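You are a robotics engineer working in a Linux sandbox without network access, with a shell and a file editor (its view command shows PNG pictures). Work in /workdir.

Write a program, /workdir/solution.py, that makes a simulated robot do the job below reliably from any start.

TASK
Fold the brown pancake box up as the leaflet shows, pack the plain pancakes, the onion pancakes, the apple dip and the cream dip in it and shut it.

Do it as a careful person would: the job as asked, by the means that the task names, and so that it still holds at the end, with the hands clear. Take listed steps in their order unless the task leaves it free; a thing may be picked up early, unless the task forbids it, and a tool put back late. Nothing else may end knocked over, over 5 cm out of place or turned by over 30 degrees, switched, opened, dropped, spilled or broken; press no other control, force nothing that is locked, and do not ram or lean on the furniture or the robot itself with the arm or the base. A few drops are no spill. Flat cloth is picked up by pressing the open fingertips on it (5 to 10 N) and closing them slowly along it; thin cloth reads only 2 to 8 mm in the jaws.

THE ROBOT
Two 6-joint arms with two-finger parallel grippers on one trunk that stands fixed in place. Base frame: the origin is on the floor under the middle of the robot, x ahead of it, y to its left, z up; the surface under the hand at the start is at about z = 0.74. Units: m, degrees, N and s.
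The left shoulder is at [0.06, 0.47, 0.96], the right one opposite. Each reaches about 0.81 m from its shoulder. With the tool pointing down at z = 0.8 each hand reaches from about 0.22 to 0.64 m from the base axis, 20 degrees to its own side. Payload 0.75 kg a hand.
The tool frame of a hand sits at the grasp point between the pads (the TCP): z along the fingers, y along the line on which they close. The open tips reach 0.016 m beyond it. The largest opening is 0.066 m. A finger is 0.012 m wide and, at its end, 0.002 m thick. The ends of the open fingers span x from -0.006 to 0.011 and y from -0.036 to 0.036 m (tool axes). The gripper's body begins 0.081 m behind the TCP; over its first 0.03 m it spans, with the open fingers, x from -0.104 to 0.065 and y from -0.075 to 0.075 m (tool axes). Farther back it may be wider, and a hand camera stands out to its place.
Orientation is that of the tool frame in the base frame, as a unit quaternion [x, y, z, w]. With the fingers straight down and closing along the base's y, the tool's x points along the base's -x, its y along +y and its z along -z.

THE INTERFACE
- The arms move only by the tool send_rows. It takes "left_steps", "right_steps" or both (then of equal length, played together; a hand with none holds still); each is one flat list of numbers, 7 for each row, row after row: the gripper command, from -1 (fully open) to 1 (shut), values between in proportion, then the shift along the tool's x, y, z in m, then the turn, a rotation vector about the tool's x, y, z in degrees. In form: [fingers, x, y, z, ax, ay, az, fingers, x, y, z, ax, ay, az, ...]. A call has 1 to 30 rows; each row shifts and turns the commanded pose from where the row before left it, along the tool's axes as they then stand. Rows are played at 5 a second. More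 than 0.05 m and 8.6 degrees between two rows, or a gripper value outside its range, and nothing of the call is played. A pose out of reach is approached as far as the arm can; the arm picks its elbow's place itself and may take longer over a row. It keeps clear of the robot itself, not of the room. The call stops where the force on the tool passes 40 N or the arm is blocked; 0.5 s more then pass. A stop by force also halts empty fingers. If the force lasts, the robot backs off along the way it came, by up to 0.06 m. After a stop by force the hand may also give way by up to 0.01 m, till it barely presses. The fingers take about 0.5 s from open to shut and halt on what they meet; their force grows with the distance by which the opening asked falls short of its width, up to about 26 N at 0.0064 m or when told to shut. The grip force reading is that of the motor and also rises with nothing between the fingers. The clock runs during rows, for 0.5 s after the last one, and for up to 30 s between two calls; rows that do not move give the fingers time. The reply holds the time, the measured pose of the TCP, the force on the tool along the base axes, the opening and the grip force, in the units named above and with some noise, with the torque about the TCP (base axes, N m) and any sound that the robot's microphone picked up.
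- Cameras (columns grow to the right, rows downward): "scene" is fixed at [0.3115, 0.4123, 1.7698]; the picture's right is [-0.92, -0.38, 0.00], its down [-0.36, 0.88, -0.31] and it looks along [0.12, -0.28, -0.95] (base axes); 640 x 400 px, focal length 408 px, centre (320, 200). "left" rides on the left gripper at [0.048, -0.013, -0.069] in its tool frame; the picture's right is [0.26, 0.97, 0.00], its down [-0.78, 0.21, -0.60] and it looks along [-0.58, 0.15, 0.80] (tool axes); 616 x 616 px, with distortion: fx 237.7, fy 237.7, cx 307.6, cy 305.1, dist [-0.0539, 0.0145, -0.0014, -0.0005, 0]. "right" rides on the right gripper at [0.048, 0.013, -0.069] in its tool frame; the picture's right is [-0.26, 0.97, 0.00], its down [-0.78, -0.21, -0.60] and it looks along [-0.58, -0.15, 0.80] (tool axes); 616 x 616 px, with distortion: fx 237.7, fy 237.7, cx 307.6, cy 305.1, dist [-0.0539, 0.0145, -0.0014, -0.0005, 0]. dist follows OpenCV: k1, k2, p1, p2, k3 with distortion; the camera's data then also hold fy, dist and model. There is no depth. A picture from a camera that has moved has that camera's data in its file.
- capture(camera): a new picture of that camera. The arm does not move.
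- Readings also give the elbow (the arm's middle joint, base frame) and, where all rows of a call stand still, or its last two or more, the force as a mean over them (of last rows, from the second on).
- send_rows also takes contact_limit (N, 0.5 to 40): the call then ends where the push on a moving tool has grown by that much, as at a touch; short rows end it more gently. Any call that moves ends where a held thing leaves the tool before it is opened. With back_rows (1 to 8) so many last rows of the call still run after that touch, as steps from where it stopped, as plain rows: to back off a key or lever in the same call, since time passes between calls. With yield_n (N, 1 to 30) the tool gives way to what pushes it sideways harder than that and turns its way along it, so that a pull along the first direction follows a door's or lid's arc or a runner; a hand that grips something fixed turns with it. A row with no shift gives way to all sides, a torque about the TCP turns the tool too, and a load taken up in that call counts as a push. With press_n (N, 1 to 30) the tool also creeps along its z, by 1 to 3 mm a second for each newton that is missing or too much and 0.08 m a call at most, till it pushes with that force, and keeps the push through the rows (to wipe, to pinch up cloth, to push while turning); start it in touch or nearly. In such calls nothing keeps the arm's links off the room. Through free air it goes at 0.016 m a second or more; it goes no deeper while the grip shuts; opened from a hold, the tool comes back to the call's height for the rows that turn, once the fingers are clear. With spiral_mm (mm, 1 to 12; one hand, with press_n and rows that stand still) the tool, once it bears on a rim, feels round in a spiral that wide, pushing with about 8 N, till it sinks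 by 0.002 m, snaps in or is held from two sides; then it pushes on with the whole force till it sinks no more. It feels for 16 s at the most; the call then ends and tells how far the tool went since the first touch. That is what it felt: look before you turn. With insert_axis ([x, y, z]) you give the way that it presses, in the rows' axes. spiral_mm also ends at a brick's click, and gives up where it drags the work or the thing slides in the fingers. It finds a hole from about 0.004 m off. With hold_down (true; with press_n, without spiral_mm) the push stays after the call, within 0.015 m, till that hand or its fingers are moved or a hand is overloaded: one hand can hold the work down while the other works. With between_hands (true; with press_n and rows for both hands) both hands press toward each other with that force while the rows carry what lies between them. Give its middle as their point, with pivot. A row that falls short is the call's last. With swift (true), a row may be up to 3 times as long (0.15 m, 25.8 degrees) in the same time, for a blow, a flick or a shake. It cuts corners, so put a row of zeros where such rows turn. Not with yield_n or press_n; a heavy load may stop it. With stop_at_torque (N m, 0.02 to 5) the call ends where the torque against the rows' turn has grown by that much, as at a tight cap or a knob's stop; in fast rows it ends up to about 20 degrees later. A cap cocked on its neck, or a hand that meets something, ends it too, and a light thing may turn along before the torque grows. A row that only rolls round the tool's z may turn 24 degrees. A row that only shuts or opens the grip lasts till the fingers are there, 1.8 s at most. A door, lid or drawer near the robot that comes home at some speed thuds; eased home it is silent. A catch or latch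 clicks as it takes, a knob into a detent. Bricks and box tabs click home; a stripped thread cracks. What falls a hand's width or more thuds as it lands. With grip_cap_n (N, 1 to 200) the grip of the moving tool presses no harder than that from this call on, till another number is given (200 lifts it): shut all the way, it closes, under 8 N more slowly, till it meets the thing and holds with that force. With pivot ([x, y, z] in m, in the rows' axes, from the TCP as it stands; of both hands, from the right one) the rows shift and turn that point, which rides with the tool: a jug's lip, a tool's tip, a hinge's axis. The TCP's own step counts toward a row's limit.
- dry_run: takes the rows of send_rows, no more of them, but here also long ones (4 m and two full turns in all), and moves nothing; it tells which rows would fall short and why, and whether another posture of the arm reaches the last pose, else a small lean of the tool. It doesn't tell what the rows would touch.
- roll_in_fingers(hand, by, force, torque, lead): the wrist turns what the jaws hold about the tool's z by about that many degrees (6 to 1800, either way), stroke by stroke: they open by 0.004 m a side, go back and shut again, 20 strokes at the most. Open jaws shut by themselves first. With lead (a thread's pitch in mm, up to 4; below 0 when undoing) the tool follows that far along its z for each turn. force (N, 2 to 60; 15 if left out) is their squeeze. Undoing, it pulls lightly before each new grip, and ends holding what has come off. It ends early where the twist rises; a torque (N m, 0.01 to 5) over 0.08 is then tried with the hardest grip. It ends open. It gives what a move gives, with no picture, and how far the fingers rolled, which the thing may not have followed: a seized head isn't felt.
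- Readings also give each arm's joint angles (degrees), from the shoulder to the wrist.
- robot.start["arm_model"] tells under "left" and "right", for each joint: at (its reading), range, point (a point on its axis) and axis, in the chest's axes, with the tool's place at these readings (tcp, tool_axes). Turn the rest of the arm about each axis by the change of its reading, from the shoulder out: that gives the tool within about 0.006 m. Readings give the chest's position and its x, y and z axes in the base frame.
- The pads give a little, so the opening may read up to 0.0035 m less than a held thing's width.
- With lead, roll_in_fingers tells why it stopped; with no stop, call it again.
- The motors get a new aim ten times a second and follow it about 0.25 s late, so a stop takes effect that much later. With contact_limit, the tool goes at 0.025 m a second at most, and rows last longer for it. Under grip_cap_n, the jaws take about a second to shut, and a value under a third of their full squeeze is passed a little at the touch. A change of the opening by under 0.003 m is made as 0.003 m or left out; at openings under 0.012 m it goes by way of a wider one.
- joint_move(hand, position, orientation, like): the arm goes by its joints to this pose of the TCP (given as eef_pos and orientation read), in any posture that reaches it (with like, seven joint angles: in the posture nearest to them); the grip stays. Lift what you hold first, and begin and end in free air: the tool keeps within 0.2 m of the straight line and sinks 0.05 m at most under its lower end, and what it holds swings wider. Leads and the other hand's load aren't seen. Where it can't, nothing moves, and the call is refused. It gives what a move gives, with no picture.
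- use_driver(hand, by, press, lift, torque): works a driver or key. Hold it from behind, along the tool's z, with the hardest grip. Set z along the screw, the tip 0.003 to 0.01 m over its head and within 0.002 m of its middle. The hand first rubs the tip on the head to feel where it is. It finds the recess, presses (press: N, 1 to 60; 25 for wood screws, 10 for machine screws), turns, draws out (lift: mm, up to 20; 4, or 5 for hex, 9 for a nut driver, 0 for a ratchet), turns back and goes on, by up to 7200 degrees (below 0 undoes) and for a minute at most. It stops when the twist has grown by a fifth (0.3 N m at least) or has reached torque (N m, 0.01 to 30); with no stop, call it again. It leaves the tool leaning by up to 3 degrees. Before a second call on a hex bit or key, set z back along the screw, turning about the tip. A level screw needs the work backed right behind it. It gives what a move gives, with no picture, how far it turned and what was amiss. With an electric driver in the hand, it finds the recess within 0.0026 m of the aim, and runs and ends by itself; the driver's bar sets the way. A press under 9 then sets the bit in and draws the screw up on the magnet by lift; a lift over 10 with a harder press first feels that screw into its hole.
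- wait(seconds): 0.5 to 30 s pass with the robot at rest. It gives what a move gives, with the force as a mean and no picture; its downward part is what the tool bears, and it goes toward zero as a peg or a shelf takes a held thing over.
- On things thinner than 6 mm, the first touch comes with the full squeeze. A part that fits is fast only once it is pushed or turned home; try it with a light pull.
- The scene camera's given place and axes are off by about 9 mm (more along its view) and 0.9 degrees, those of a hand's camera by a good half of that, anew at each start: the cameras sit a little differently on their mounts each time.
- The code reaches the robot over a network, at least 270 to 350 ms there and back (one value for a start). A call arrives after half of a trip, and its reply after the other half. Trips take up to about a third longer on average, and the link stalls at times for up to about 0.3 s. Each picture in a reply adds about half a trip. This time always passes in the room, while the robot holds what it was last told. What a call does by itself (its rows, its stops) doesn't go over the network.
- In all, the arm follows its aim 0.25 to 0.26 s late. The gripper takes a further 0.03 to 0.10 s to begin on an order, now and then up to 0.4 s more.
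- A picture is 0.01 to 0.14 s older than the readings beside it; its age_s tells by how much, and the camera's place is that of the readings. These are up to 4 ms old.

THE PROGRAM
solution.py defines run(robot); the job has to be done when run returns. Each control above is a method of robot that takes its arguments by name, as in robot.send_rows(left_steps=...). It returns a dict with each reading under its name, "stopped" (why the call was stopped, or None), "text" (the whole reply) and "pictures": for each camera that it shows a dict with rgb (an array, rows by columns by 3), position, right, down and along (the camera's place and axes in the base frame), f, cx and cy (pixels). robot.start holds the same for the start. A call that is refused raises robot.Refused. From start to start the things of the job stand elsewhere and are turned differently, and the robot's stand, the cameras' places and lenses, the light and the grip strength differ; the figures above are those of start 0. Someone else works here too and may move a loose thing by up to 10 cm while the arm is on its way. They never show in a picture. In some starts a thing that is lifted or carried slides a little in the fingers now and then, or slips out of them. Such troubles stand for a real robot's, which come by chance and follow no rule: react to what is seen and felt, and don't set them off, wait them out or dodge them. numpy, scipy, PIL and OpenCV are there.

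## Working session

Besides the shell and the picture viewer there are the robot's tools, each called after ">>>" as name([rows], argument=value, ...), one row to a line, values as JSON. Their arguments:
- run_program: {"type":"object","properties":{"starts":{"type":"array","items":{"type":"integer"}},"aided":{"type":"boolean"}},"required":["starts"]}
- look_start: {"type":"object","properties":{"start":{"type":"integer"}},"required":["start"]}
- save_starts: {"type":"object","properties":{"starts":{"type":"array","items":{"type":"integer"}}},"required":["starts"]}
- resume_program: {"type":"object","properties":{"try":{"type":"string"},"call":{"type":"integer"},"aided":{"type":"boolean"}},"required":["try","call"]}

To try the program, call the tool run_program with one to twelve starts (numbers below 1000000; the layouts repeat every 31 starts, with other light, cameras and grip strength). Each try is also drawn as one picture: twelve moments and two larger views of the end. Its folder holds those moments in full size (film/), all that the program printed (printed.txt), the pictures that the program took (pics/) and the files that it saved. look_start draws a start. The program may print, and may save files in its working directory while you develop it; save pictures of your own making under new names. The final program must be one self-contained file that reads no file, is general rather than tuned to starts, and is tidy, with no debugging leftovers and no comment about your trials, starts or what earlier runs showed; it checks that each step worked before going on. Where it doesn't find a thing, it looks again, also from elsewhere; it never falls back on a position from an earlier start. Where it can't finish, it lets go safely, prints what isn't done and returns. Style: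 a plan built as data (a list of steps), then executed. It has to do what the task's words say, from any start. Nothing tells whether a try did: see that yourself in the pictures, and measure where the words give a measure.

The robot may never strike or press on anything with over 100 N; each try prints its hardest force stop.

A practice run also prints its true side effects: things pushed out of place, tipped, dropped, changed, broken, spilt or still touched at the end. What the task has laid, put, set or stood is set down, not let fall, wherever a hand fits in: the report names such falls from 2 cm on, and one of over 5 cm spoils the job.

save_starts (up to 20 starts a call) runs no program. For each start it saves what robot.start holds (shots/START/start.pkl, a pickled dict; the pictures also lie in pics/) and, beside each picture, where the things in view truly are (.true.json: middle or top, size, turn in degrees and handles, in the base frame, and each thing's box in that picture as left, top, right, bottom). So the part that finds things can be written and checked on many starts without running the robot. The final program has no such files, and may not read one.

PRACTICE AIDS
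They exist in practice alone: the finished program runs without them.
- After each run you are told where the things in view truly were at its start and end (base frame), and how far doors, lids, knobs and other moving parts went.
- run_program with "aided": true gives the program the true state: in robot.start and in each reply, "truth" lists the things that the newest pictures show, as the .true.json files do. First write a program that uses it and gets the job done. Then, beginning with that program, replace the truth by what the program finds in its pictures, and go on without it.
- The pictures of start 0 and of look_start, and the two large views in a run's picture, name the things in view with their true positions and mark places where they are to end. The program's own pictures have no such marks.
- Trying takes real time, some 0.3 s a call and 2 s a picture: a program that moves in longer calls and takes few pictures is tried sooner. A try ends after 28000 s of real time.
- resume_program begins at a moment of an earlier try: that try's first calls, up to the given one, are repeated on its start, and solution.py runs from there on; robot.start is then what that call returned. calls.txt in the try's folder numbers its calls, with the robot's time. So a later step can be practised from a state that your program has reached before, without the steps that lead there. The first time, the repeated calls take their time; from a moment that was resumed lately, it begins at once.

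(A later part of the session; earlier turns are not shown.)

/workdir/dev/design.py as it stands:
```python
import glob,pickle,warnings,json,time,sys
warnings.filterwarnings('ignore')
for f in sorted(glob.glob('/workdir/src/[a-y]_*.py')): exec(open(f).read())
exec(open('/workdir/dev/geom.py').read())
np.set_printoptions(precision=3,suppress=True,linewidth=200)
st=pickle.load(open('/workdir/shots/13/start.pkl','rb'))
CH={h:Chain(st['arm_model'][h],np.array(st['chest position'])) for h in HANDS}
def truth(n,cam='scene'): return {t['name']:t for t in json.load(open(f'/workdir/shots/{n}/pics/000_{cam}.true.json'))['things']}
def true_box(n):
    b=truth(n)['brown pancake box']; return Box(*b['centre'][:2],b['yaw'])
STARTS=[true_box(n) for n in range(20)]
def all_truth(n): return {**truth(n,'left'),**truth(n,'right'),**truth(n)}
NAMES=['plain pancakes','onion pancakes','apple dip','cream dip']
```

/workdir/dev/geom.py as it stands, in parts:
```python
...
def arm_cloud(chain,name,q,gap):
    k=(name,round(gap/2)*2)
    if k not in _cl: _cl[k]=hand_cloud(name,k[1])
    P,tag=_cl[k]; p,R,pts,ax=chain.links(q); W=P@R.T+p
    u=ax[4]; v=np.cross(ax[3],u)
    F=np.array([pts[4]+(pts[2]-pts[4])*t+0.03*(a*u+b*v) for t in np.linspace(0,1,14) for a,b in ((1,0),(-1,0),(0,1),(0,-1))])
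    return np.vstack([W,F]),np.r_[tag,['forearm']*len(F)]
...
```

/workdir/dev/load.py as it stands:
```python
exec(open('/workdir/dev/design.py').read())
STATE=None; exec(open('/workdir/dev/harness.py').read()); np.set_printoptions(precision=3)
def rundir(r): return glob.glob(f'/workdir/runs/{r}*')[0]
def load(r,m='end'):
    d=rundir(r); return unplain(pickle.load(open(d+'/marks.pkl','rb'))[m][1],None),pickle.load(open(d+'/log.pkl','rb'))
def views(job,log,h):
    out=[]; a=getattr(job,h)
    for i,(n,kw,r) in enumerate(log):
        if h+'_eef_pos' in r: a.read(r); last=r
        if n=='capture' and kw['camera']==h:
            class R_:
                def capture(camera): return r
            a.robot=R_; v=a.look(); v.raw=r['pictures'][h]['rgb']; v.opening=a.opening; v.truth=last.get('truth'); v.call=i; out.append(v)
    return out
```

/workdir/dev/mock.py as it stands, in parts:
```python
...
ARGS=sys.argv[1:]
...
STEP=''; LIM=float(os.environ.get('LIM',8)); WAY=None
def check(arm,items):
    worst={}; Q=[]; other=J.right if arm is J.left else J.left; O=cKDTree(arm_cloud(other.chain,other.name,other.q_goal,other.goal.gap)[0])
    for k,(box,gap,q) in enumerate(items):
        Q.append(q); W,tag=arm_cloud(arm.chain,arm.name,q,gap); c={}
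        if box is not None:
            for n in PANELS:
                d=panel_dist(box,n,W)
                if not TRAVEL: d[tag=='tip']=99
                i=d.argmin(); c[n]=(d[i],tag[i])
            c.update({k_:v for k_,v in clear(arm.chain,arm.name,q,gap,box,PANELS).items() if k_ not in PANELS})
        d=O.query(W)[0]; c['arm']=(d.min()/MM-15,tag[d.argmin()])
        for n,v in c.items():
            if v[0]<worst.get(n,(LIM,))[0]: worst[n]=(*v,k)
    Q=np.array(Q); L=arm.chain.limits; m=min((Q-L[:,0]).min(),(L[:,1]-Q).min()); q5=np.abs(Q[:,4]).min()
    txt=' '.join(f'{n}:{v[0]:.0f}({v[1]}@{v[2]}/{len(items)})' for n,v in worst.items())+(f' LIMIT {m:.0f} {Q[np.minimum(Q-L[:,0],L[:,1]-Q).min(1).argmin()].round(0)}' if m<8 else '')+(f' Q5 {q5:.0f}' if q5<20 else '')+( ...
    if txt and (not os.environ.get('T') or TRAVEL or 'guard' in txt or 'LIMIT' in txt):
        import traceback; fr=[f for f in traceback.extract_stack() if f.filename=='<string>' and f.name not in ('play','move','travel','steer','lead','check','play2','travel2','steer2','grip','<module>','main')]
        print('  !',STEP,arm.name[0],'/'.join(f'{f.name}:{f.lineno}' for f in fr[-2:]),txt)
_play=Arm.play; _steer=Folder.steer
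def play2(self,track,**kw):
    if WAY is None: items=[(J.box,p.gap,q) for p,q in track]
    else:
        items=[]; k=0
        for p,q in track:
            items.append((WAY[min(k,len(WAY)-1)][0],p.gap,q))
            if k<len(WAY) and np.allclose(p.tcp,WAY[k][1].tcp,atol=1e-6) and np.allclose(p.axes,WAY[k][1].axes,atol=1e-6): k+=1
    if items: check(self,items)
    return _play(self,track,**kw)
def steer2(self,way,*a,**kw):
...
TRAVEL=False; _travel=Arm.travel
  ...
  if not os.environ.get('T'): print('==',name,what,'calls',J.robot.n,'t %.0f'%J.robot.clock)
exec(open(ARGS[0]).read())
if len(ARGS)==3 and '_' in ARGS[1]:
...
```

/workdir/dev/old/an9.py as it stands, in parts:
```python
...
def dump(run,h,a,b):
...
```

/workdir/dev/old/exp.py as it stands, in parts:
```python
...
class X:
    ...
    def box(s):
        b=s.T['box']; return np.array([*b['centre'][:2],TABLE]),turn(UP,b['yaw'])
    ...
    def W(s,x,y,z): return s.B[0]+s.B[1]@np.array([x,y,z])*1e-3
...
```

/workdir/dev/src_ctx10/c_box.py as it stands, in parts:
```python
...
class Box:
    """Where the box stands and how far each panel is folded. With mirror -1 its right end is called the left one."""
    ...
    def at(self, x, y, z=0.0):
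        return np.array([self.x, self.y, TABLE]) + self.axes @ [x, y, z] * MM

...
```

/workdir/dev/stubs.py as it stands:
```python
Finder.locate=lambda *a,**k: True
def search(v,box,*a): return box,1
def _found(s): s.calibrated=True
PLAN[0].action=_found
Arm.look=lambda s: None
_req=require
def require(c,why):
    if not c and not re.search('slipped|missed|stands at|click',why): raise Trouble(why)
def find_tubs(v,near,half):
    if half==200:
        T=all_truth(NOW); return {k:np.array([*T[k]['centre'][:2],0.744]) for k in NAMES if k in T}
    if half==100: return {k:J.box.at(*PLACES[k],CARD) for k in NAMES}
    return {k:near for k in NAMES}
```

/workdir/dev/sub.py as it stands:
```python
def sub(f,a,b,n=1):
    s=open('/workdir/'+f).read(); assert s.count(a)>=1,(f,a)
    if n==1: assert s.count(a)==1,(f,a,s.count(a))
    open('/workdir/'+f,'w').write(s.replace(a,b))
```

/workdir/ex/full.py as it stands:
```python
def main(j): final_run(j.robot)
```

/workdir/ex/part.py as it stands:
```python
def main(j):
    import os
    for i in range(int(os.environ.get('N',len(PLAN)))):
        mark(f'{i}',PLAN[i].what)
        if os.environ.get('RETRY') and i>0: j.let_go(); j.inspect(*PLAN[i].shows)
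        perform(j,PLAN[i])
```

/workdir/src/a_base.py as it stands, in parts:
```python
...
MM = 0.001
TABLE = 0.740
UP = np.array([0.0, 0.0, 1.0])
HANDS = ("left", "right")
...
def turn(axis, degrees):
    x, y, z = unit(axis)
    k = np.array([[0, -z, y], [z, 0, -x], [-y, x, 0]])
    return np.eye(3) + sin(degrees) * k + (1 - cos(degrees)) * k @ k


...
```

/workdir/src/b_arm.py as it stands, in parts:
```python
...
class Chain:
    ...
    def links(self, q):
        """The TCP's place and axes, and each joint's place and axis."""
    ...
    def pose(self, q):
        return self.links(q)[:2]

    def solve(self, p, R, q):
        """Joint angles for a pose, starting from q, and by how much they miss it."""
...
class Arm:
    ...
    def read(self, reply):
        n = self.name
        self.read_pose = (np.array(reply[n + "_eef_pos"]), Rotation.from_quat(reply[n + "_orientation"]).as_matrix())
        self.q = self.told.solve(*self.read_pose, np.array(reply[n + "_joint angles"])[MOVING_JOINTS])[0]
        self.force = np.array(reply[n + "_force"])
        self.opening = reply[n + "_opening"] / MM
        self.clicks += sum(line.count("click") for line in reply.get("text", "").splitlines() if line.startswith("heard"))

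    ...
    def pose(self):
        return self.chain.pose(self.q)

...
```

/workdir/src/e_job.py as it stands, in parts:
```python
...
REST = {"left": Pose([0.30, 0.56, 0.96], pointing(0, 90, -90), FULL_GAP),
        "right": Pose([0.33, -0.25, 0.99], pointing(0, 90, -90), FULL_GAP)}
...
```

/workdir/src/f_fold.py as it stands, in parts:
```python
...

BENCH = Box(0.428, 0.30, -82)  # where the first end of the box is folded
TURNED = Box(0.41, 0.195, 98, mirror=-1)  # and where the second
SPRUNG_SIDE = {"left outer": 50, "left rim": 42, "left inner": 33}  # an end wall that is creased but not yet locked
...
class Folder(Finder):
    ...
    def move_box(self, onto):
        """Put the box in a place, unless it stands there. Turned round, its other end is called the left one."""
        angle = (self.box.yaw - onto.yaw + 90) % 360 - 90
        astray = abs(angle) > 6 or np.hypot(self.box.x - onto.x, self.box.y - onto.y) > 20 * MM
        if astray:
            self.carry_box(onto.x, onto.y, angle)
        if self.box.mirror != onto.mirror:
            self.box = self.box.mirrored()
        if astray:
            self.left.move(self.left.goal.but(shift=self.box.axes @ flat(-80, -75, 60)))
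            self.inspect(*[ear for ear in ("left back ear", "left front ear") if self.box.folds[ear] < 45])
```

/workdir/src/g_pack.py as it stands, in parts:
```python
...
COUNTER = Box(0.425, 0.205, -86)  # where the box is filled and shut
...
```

```bash
cd /workdir && cat > dev/margin.py <<'E'
# joint-limit / guard / easel margins of the box-relative poses against a displaced station
import os,sys
os.environ['T']='1'
src=open('/workdir/dev/mock.py').read().replace("exec(open(ARGS[0]).read())","""
import traceback
REC=[]
def check(arm,items):
    names=[f.name for f in traceback.extract_stack() if f.filename=='<string>']
    if set(names)&{'overviews','look_for','fetch','pick','survey','rest','raise_back_wall','carry_box','let_go'} or STEP in('0','1'): return
    qs=[(b,g,q) for b,g,q in items]
    qs=qs[-1:] if TRAVEL else qs[::4]+qs[-1:]
    for b,g,q in qs:
        p,R=arm.chain.pose(q)
        if np.linalg.norm(p-REST[arm.name].tcp)>0.01: REC.append((int(STEP),arm.name,[n for n in names if n not in('play','move','travel','steer','lead','check','play2','travel2','steer2','grip','<module>','main','perform')][-1],g,q,p,R))
exec(open(ARGS[0]).read())""")
sys.argv=['x','ex/part.py','13']
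exec(src)
pickle.dump(REC,open('/tmp/rec.pkl','wb')); print(len(REC))
E
time python3 dev/margin.py | tail -3
cat > dev/margin2.py <<'E'
exec(open('/workdir/dev/design.py').read())
REC=pickle.load(open('/tmp/rec.pkl','rb')); W={h:copy.copy(CH[h]) for h in HANDS}
for c in W.values(): c.limits=c.limits+[-40,40]
def evaluate(st,steps,D,only=None):
    out={}; c=st.at(0,0); Rz=turn(UP,D[2]); t=c+np.array([D[0],D[1],0])*MM-Rz@c
    for s,h,fn,g,q,p,R in REC:
        if s not in steps or (only and not only(s,h,fn,q)): continue
        q2,m=W[h].solve(Rz@p+t,Rz@R,q); L=CH[h].limits; mm=np.minimum(q2-L[:,0],L[:,1]-q2); j=mm.argmin()
        P,tag=arm_cloud(CH[h],h,q2,g)
        vals={'lim':(mm[j] if m<.002 else -20,f'{s}{h[0]}:{fn}:q{j}'),'guard':(np.maximum(P[:,0]-0.177,P[:,2]-0.85).min()/MM,f'{s}{h[0]}:{fn}'),
              'easel':(np.where(P[:,1]<0.48,0.62+(P[:,2]-TABLE)*0.35-P[:,0],9).min()/MM,f'{s}{h[0]}:{fn}'),
              'sh':((np.linalg.norm(CH[h].links(q2)[2][4,:2]-CH[h].points[0,:2])-0.16)/MM,f'{s}{h[0]}:{fn}')}
        for k,v in vals.items():
            if v[0]<out.get(k,(1e9,))[0]: out[k]=v
    return ' '.join(f'{k} {v[0]:.0f}({v[1]})' for k,v in out.items())
ST={'B':(BENCH,range(3,16)),'T':(TURNED,range(17,26)),'C':(COUNTER,range(27,36))}
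if __name__=='__main__':
    for k in sys.argv[1]:
        for D in eval(sys.argv[2]): print(k,D,evaluate(*ST[k],D),flush=True)
E
time python3 dev/margin2.py BTC "[(0,0,0),(10,0,0),(-10,0,0),(0,10,0),(0,-10,0),(0,0,4),(0,0,-4)]"
```

```text
spot cream dip [0.287 0.12  0.74 ] 0
in box {'plain pancakes': array([-35.,  35.]), 'onion pancakes': array([35., 35.]), 'apple dip': array([-35., -29.]), 'cream dip': array([ 35., -29.])}
1107
B (0, 0, 0) lim 9(11l:square_ear:q5) guard 38(9l:approach) easel 60(7l:approach) sh 62(9l:approach)
B (10, 0, 0) lim 8(11l:square_ear:q5) guard 46(9l:approach) easel 50(7l:approach) sh 72(9l:approach)
B (-10, 0, 0) lim 9(11l:square_ear:q5) guard 28(9l:approach) easel 70(7l:approach) sh 52(9l:approach)
B (0, 10, 0) lim 6(11l:square_ear:q5) guard 38(9l:approach) easel 61(7l:approach) sh 64(9l:approach)
B (0, -10, 0) lim 11(11l:square_ear:q5) guard 38(9l:approach) easel 60(7l:approach) sh 60(9l:approach)
B (0, 0, 4) lim 15(11l:square_ear:q5) guard 28(9l:approach) easel 73(7l:approach) sh 45(9l:approach)
B (0, 0, -4) lim 3(11l:square_ear:q5) guard 41(5l:approach) easel 47(7l:approach) sh 79(9l:approach)
T (0, 0, 0) lim 5(17r:hold:q1) guard 30(18l:approach) easel 82(19l:approach) sh 29(18l:stroke)
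T (10, 0, 0) lim 3(17r:hold:q1) guard 39(18l:approach) easel 72(19l:approach) sh 39(18l:stroke)
T (-10, 0, 0) lim 7(17r:hold:q1) guard 23(18l:approach) easel 92(19l:approach) sh 19(18l:stroke)
T (0, 10, 0) lim 3(17r:hold:q1) guard 30(18l:approach) easel 82(19l:approach) sh 29(18l:stroke)
T (0, -10, 0) lim 7(17r:hold:q1) guard 30(18l:approach) easel 82(19l:approach) sh 29(18l:stroke)
T (0, 0, 4) lim -1(17r:hold:q1) guard 21(18l:stroke) easel 95(19l:approach) sh 11(18l:stroke)
T (0, 0, -4) lim 9(17r:hold:q1) guard 42(18l:approach) easel 69(19l:approach) sh 48(18l:stroke)
C (0, 0, 0) lim 10(33r:stroke:q1) guard 28(27l:put) easel 111(33r:swing_wing) sh 65(31l:bend_tuck)
C (10, 0, 0) lim 8(33r:stroke:q1) guard 38(27l:put) easel 101(33r:swing_wing) sh 75(31l:bend_tuck)
C (-10, 0, 0) lim 11(33r:stroke:q1) guard 18(27l:put) easel 121(33r:swing_wing) sh 55(31l:bend_tuck)
C (0, 10, 0) lim 8(33r:stroke:q1) guard 28(27l:put) easel 111(33r:swing_wing) sh 65(31l:bend_tuck)
C (0, -10, 0) lim 11(33r:stroke:q1) guard 28(27l:put) easel 111(33r:swing_wing) sh 65(31l:bend_tuck)
C (0, 0, 4) lim 7(33r:stroke:q1) guard 39(27l:put) easel 94(33r:swing_wing) sh 48(31l:bend_tuck)
C (0, 0, -4) lim 11(33r:stroke:q1) guard 18(27l:put) easel 121(34l:lower_lid) sh 83(31l:bend_tuck)
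real	0m15.018s
user	0m14.978s
sys	0m0.099s

real	0m11.369s
user	0m11.360s
sys	0m0.030s
```

```bash
cd /workdir && python3 dev/margin2.py B "[(-6,-5,2),(6,5,-2),(-18,-15,6),(6,-15,-2),(-18,5,6),(20,0,2)]"; python3 dev/margin2.py T "[(-4,-5,-3),(6,5,1),(-14,-15,-7),(-14,5,1),(6,-15,-7)]"; python3 - <<'E'
import sys; sys.argv=['x']; __name__='m'
exec(open('/workdir/dev/margin2.py').read())
for D in [(0,0,0),(-6,-5,2),(6,5,-2),(20,0,2)]: print(D,evaluate(BENCH,[7],D))
E
```

```text
B (-6, -5, 2) lim 13(11l:square_ear:q5) guard 27(9l:approach) easel 73(7l:approach) sh 47(9l:approach)
B (6, 5, -2) lim 5(11l:square_ear:q5) guard 47(9l:approach) easel 48(7l:approach) sh 77(9l:approach)
B (-18, -15, 6) lim 12(8l:stroke:q3) guard 10(9l:approach) easel 97(7l:approach) sh 17(9l:approach)
B (6, -15, -2) lim 9(11l:square_ear:q5) guard 47(9l:approach) easel 46(7l:approach) sh 74(9l:approach)
B (-18, 5, 6) lim 17(11l:square_ear:q5) guard 10(9l:approach) easel 97(7l:approach) sh 20(9l:approach)
B (20, 0, 2) lim 11(11l:square_ear:q5) guard 51(9l:approach) easel 47(7l:approach) sh 73(9l:approach)
T (-4, -5, -3) lim 10(17r:hold:q1) guard 35(18l:approach) easel 76(19l:approach) sh 39(18l:stroke)
T (6, 5, 1) lim 1(17r:hold:q1) guard 32(18l:approach) easel 79(19l:approach) sh 30(18l:stroke)
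T (-14, -15, -7) lim 16(17r:hold:q1) guard 39(18l:approach) easel 75(19l:approach) sh 49(18l:stroke)
T (-14, 5, 1) lim 6(17r:hold:q1) guard 16(18l:approach) easel 99(19l:approach) sh 10(18l:stroke)
T (6, -15, -7) lim 13(17r:hold:q1) guard 59(18l:approach) easel 55(19l:approach) sh 69(18l:stroke)
(0, 0, 0) lim 15(7l:approach:q4) guard 118(7l:look_from) easel 60(7l:approach) sh 175(7l:look_from)
(-6, -5, 2) lim 18(7l:approach:q4) guard 102(7l:look_from) easel 73(7l:approach) sh 159(7l:look_from)
(6, 5, -2) lim 10(7l:approach:q1) guard 134(7l:look_from) easel 48(7l:approach) sh 190(7l:look_from)
(20, 0, 2) lim 14(7l:approach:q1) guard 128(7l:look_from) easel 47(7l:approach) sh 186(7l:look_from)
```

```bash
cd /workdir && python3 - <<'E'
exec(open('/workdir/dev/sub.py').read())
sub('src/f_fold.py','BENCH = Box(0.428, 0.30, -82)','BENCH = Box(0.423, 0.295, -81)')
sub('src/f_fold.py','TURNED = Box(0.41, 0.195, 98, mirror=-1)','TURNED = Box(0.405, 0.188, 95, mirror=-1)')
sub('src/f_fold.py','abs(angle) > 6 or np.hypot(self.box.x - onto.x, self.box.y - onto.y) > 20 * MM','abs(angle) > 4 or np.hypot(self.box.x - onto.x, self.box.y - onto.y) > 12 * MM')
E
(RETRY=1 T=1 LIM=10 python3 dev/mock.py ex/part.py 1 | grep -E '^  !|MOCK|TROUB|Error' | cut -c1-200 > /tmp/m1.txt) & T=1 LIM=10 python3 dev/mock.py ex/part.py 1 | grep -E '^  !|MOCK|TROUB|Error' | cut -c1-200; wait; echo; cat /tmp/m1.txt; ./mk.py ex/full.py
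```

```text
  ! 15 l perform:77/press_side:299 left inner:6(tip@12/13)
  ! 25 l perform:77/press_side:299 left inner:2(tip@7/13) tuck:9(rail@12/13)
  ! 27 r fetch:79/put:61  LIMIT 6 [69. 64. 41.  0. 61. -0.]
  ! 27 r fetch:79/put:63  LIMIT 6 [69. 64. 41.  0. 61. -0.]
  ! 27 r fetch:79/put:65  LIMIT 8 [69. 62. 43.  0. 61. -0.]
  ! 28 r fetch:79/put:61  LIMIT 7 [69. 63. 43.  0. 59. -0.]
  ! 28 r fetch:79/put:63  LIMIT 7 [69. 63. 43.  0. 59. -0.]
  ! 30 r fetch:79/put:61  LIMIT 6 [69. 64. 41.  0. 61. -0.]
  ! 30 r fetch:79/put:63  LIMIT 6 [69. 64. 41.  0. 61. -0.]
  ! 30 r fetch:79/put:65  LIMIT 8 [69. 62. 43.  0. 61. -0.]

  ! 15 l perform:77/press_side:299 tuck:2(d405@19/26) left inner:4(tip@23/26)
  ! 25 l perform:77/press_side:299 left inner:2(tip@23/26) tuck:9(rail@25/26)
  ! 27 r fetch:79/put:61  LIMIT 6 [69. 64. 41.  0. 61. -0.]
  ! 27 r fetch:79/put:63  LIMIT 6 [69. 64. 41.  0. 61. -0.]
  ! 27 r fetch:79/put:65  LIMIT 8 [69. 62. 43.  0. 61. -0.]
  ! 28 r fetch:79/put:61  LIMIT 7 [69. 63. 43.  0. 59. -0.]
  ! 28 r fetch:79/put:63  LIMIT 7 [69. 63. 43.  0. 59. -0.]
  ! 30 r fetch:79/put:61  LIMIT 6 [69. 64. 41.  0. 61. -0.]
  ! 30 r fetch:79/put:63  LIMIT 6 [69. 64. 41.  0. 61. -0.]
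  ! 30 r fetch:79/put:65  LIMIT 8 [69. 62. 43.  0. 61. -0.]
```

>>> run_program(starts=[1], aided=true)

```text
start 1: the program ran to its end; ended at 1183 s after 458 calls; force stops 1, the hardest at 65 N; side effects: none; picture: runs/061_start1/film.png
truly, at the start (base frame, m): brown pancake box middle [0.343, 0.303, 0.741], turned -124.0 degrees; plain pancakes middle [0.319, -0.074, 0.757], turned 27.0 degrees; brown pancake box inside top [0.346, 0.301, 0.743], turned -124.0 degrees; onion pancakes middle [0.436, -0.123, 0.757], turned 27.0 degrees; apple dip middle [0.392, -0.037, 0.757], turned 27.0 degrees; cream dip middle [0.362, -0.16, 0.757], turned 27.0 degrees; brown pancake box back wall middle [0.426, 0.246, 0.741], turned to -0.0 degrees (shut 90.0, open 0.0); small red tray middle [0.377, -0.099, 0.746], turned 27.0 degrees; brown pancake box right back ear middle [0.351, 0.139, 0.741], turned to 0.0 degrees (shut 90.0, open 0.0); brown pancake box lid middle [0.508, 0.191, 0.741], turned to 0.0 degrees (shut 90.0, open 0.0); brown pancake box left back ear middle [0.498, 0.356, 0.741], turned to 0.0 degrees (shut 90.0, open 0.0); brown pancake box right outer wall middle [0.267, 0.191, 0.741], turned to 0.0 degrees (shut 90.0, open 0.0); brown pancake box left outer wall middle [0.418, 0.415, 0.741], turned to 0.0 degrees (shut 90.0, open 0.0); brown pancake box front wall middle [0.26, 0.359, 0.741], turned to 0.0 degrees (shut 90.0, open 0.0); brown pancake box right wall top middle [0.248, 0.162, 0.741], turned to 0.0 degrees (shut 90.0, open 0.0); brown pancake box right lid wing middle [0.445, 0.094, 0.741], turned to 0.0 degrees (shut 90.0, open 0.0)
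truly, at the end (base frame, m): brown pancake box middle [0.421, 0.167, 0.741], turned 88.0 degrees; plain pancakes middle [0.319, -0.074, 0.757], turned 27.0 degrees; brown pancake box inside top [0.417, 0.167, 0.743], turned 88.0 degrees; onion pancakes middle [0.436, -0.123, 0.757], turned 27.0 degrees; apple dip middle [0.392, -0.037, 0.757], turned 27.0 degrees; cream dip middle [0.362, -0.16, 0.757], turned 27.0 degrees; brown pancake box right lid wing middle [0.354, 0.285, 0.874], turned to 0.1 degrees (shut 90.0, open 0.0); small red tray middle [0.377, -0.099, 0.746], turned 27.0 degrees; brown pancake box left lid wing middle [0.345, 0.054, 0.874], turned to 1.1 degrees (shut 90.0, open 0.0); brown pancake box right wall top middle [0.425, 0.267, 0.805], turned to 75.1 degrees (shut 90.0, open 0.0); brown pancake box right outer wall middle [0.425, 0.27, 0.773], turned to 89.7 degrees (shut 90.0, open 0.0); brown pancake box right inner wall middle [0.425, 0.263, 0.775], turned to 104.1 degrees (shut 90.0, open 0.0); brown pancake box left wall top middle [0.417, 0.067, 0.804], turned to 93.9 degrees (shut 90.0, open 0.0); brown pancake box tuck flap middle [0.347, 0.17, 0.967], turned to -0.0 degrees (shut 90.0, open 0.0); brown pancake box left outer wall middle [0.417, 0.063, 0.773], turned to 89.6 degrees (shut 90.0, open 0.0); brown pancake box left inner wall middle [0.417, 0.07, 0.773], turned to 85.4 degrees (shut 90.0, open 0.0)
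truly, parts that move: brown pancake box back wall turns from 90 (shut) to 0 (open) degrees: -0 at the start, -0 to 160.8 on the way, 88.9 at the end; brown pancake box right back ear turns from 90 (shut) to 0 (open) degrees: 0 at the start, -54.7 to 161.9 on the way, 89.6 at the end; brown pancake box lid turns from 90 (shut) to 0 (open) degrees: 0 at the start, -11.5 to 4.6 on the way, -0.2 at the end; brown pancake box left back ear turns from 90 (shut) to 0 (open) degrees: 0 at the start, -72.6 to 151.1 on the way, 89.6 at the end; brown pancake box right outer wall turns from 90 (shut) to 0 (open) degrees: 0 at the start, -2.3 to 90.4 on the way, 89.7 at the end; brown pancake box left outer wall turns from 90 (shut) to 0 (open) degrees: 0 at the start, -1.3 to 90.4 on the way, 89.6 at the end; brown pancake box front wall turns from 90 (shut) to 0 (open) degrees: 0 at the start, 0 to 160.6 on the way, 88.7 at the end; brown pancake box right wall top turns from 90 (shut) to 0 (open) degrees: 0 at the start, -0.3 to 94.3 on the way, 75.1 at the end
 t=1079 d(-7,5,-1) bw~89 fw~89 lwt=93 rbe=88 rfe=88 riw=60 row=52 rwt=50
#413 hold r(86,-15,63) e(0.4,0.7,-0.3) F(8,7,32) op60.1 | d(-7,5,-1) bw=89 fw=89 lbe=90 lfe=90 liw=86 low=90 lwt=95
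#417 raised l(-96,-18,106) e(0.1,2.2,-1.3) F(-2,9,4) op0.0 | d(-7,5,-1) bw~89 fw~89 lbe=90 lfe=90 liw=86 low=90 lwt=94 rfe=88 riw=60 row=52 rwt=50
#418 over l(-63,-19,77) e(0.3,1.1,0.1) F(-1,9,6) op0.0 | d(-7,5,-1) bw~89 fw~89 lbe=90 lfe=90 liw=86 low=90 lwt=94 rbe=88 rfe=88 riw=63 row=52 rwt=53
#419 ironed l(-63,-18,72) e(-2.7,2.5,-0.4) F(-3,8,28) op0.0 | d(-7,5,-1) bw~89 fw~89 lbe=90 lfe=90 liw=86 low=90 lwt=95 rbe=90 rfe=90 riw=67 row=52 rwt=52
#420 off l(-120,-20,100) e(-0.2,-0.4,-0.4) F(0,-10,-9) op0.0 | d(-7,5,-1) bw~89 fw~89 lbe=90 lfe=90 liw=86 low=90 lwt=94 rfe=90 riw=60 row=52 rwt=50
== 24'''' roll the right inner wall down #420 t=1113 d(-7,5,-1) bw~89 fw~89 lbe=90 lfe=90 liw=86 low=90 lwt=94 rfe=90 riw=60 row=52 rwt=50
#423 rolled l(-67,-21,29) e(-0.8,-0.7,0.4) F(-7,10,3) op45.2 | d(-7,5,-1) bw~89 fw~89 lbe=90 lfe=90 liw=86 low=90 lwt=94 rbe=90 rfe=90 riw=75 row=90 rwt=65
#424 low l(-78,-20,20) e(-0.6,-0.5,1.1) F(-7,11,4) op39.4 | d(-7,5,-1) bw~89 fw~89 lbe=90 lfe=90 liw=86 low=90 lwt=94 rbe=90 rfe=90 riw=84 row=90 rwt=72
#425 closed l(-94,-22,25) e(0.7,-2.2,-0.2) F(7,-12,-7) op21.1 | d(-6,5,-1) bw~89 fw~89 lbe=90 lfe=90 liw=86 low=90 lwt=94 rbe=90 rfe=90 riw=105 row=90 rwt=69
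#426 squeezed l(-96,-23,28) e(-0.6,-3.3,3.2) F(4,-10,-2) op14.8 | d(-6,6,-1) tilt1 bw~89 fw~89 lbe=90 lfe=90 liw=86 low=90 lwt=94 rbe=90 rfe=90 riw=114 row=90 rwt=66
#428 STOP stopped in row 5 (left hand): the held thing left the tool; the commanded pose is now the measured one
Could not roll the right inner wall down: the right arm's move was refused: row 1 steps farther than a row can; nothing moved.
  fit [-1.3 -0.3  0.4] [0.2 0.2 0.1] 164 agree 0.47
  fit [-0.4 -4.4 -0. ] [0.1 0.2 0.1] 356 agree 0.81
#453 looked l(-432,129,223) e(0.7,-0.4,3.1) F(-0,-1,6) op65.9 | d(-42,13,0) bw~89 fw~89 lwt=94 rbe=90 rfe=90 riw=104 row=90 rwt=75
Stopped, since 4 tries to roll the right inner wall down have failed. Not done: roll the right inner wall down; press the right tabs home; turn the box back; pack the plain pancakes; pack the onion pancakes; pack the apple dip; pack the cream dip; bend the lid's end flap; bend the lid's left wing; bend the lid's right wing; lower the lid; shut the lid; take the hands away.
== end  #453 t=1183 d(-42,13,0) bw~89 fw~89 lwt=94 rbe=90 rfe=90 riw=104 row=90 rwt=75
```

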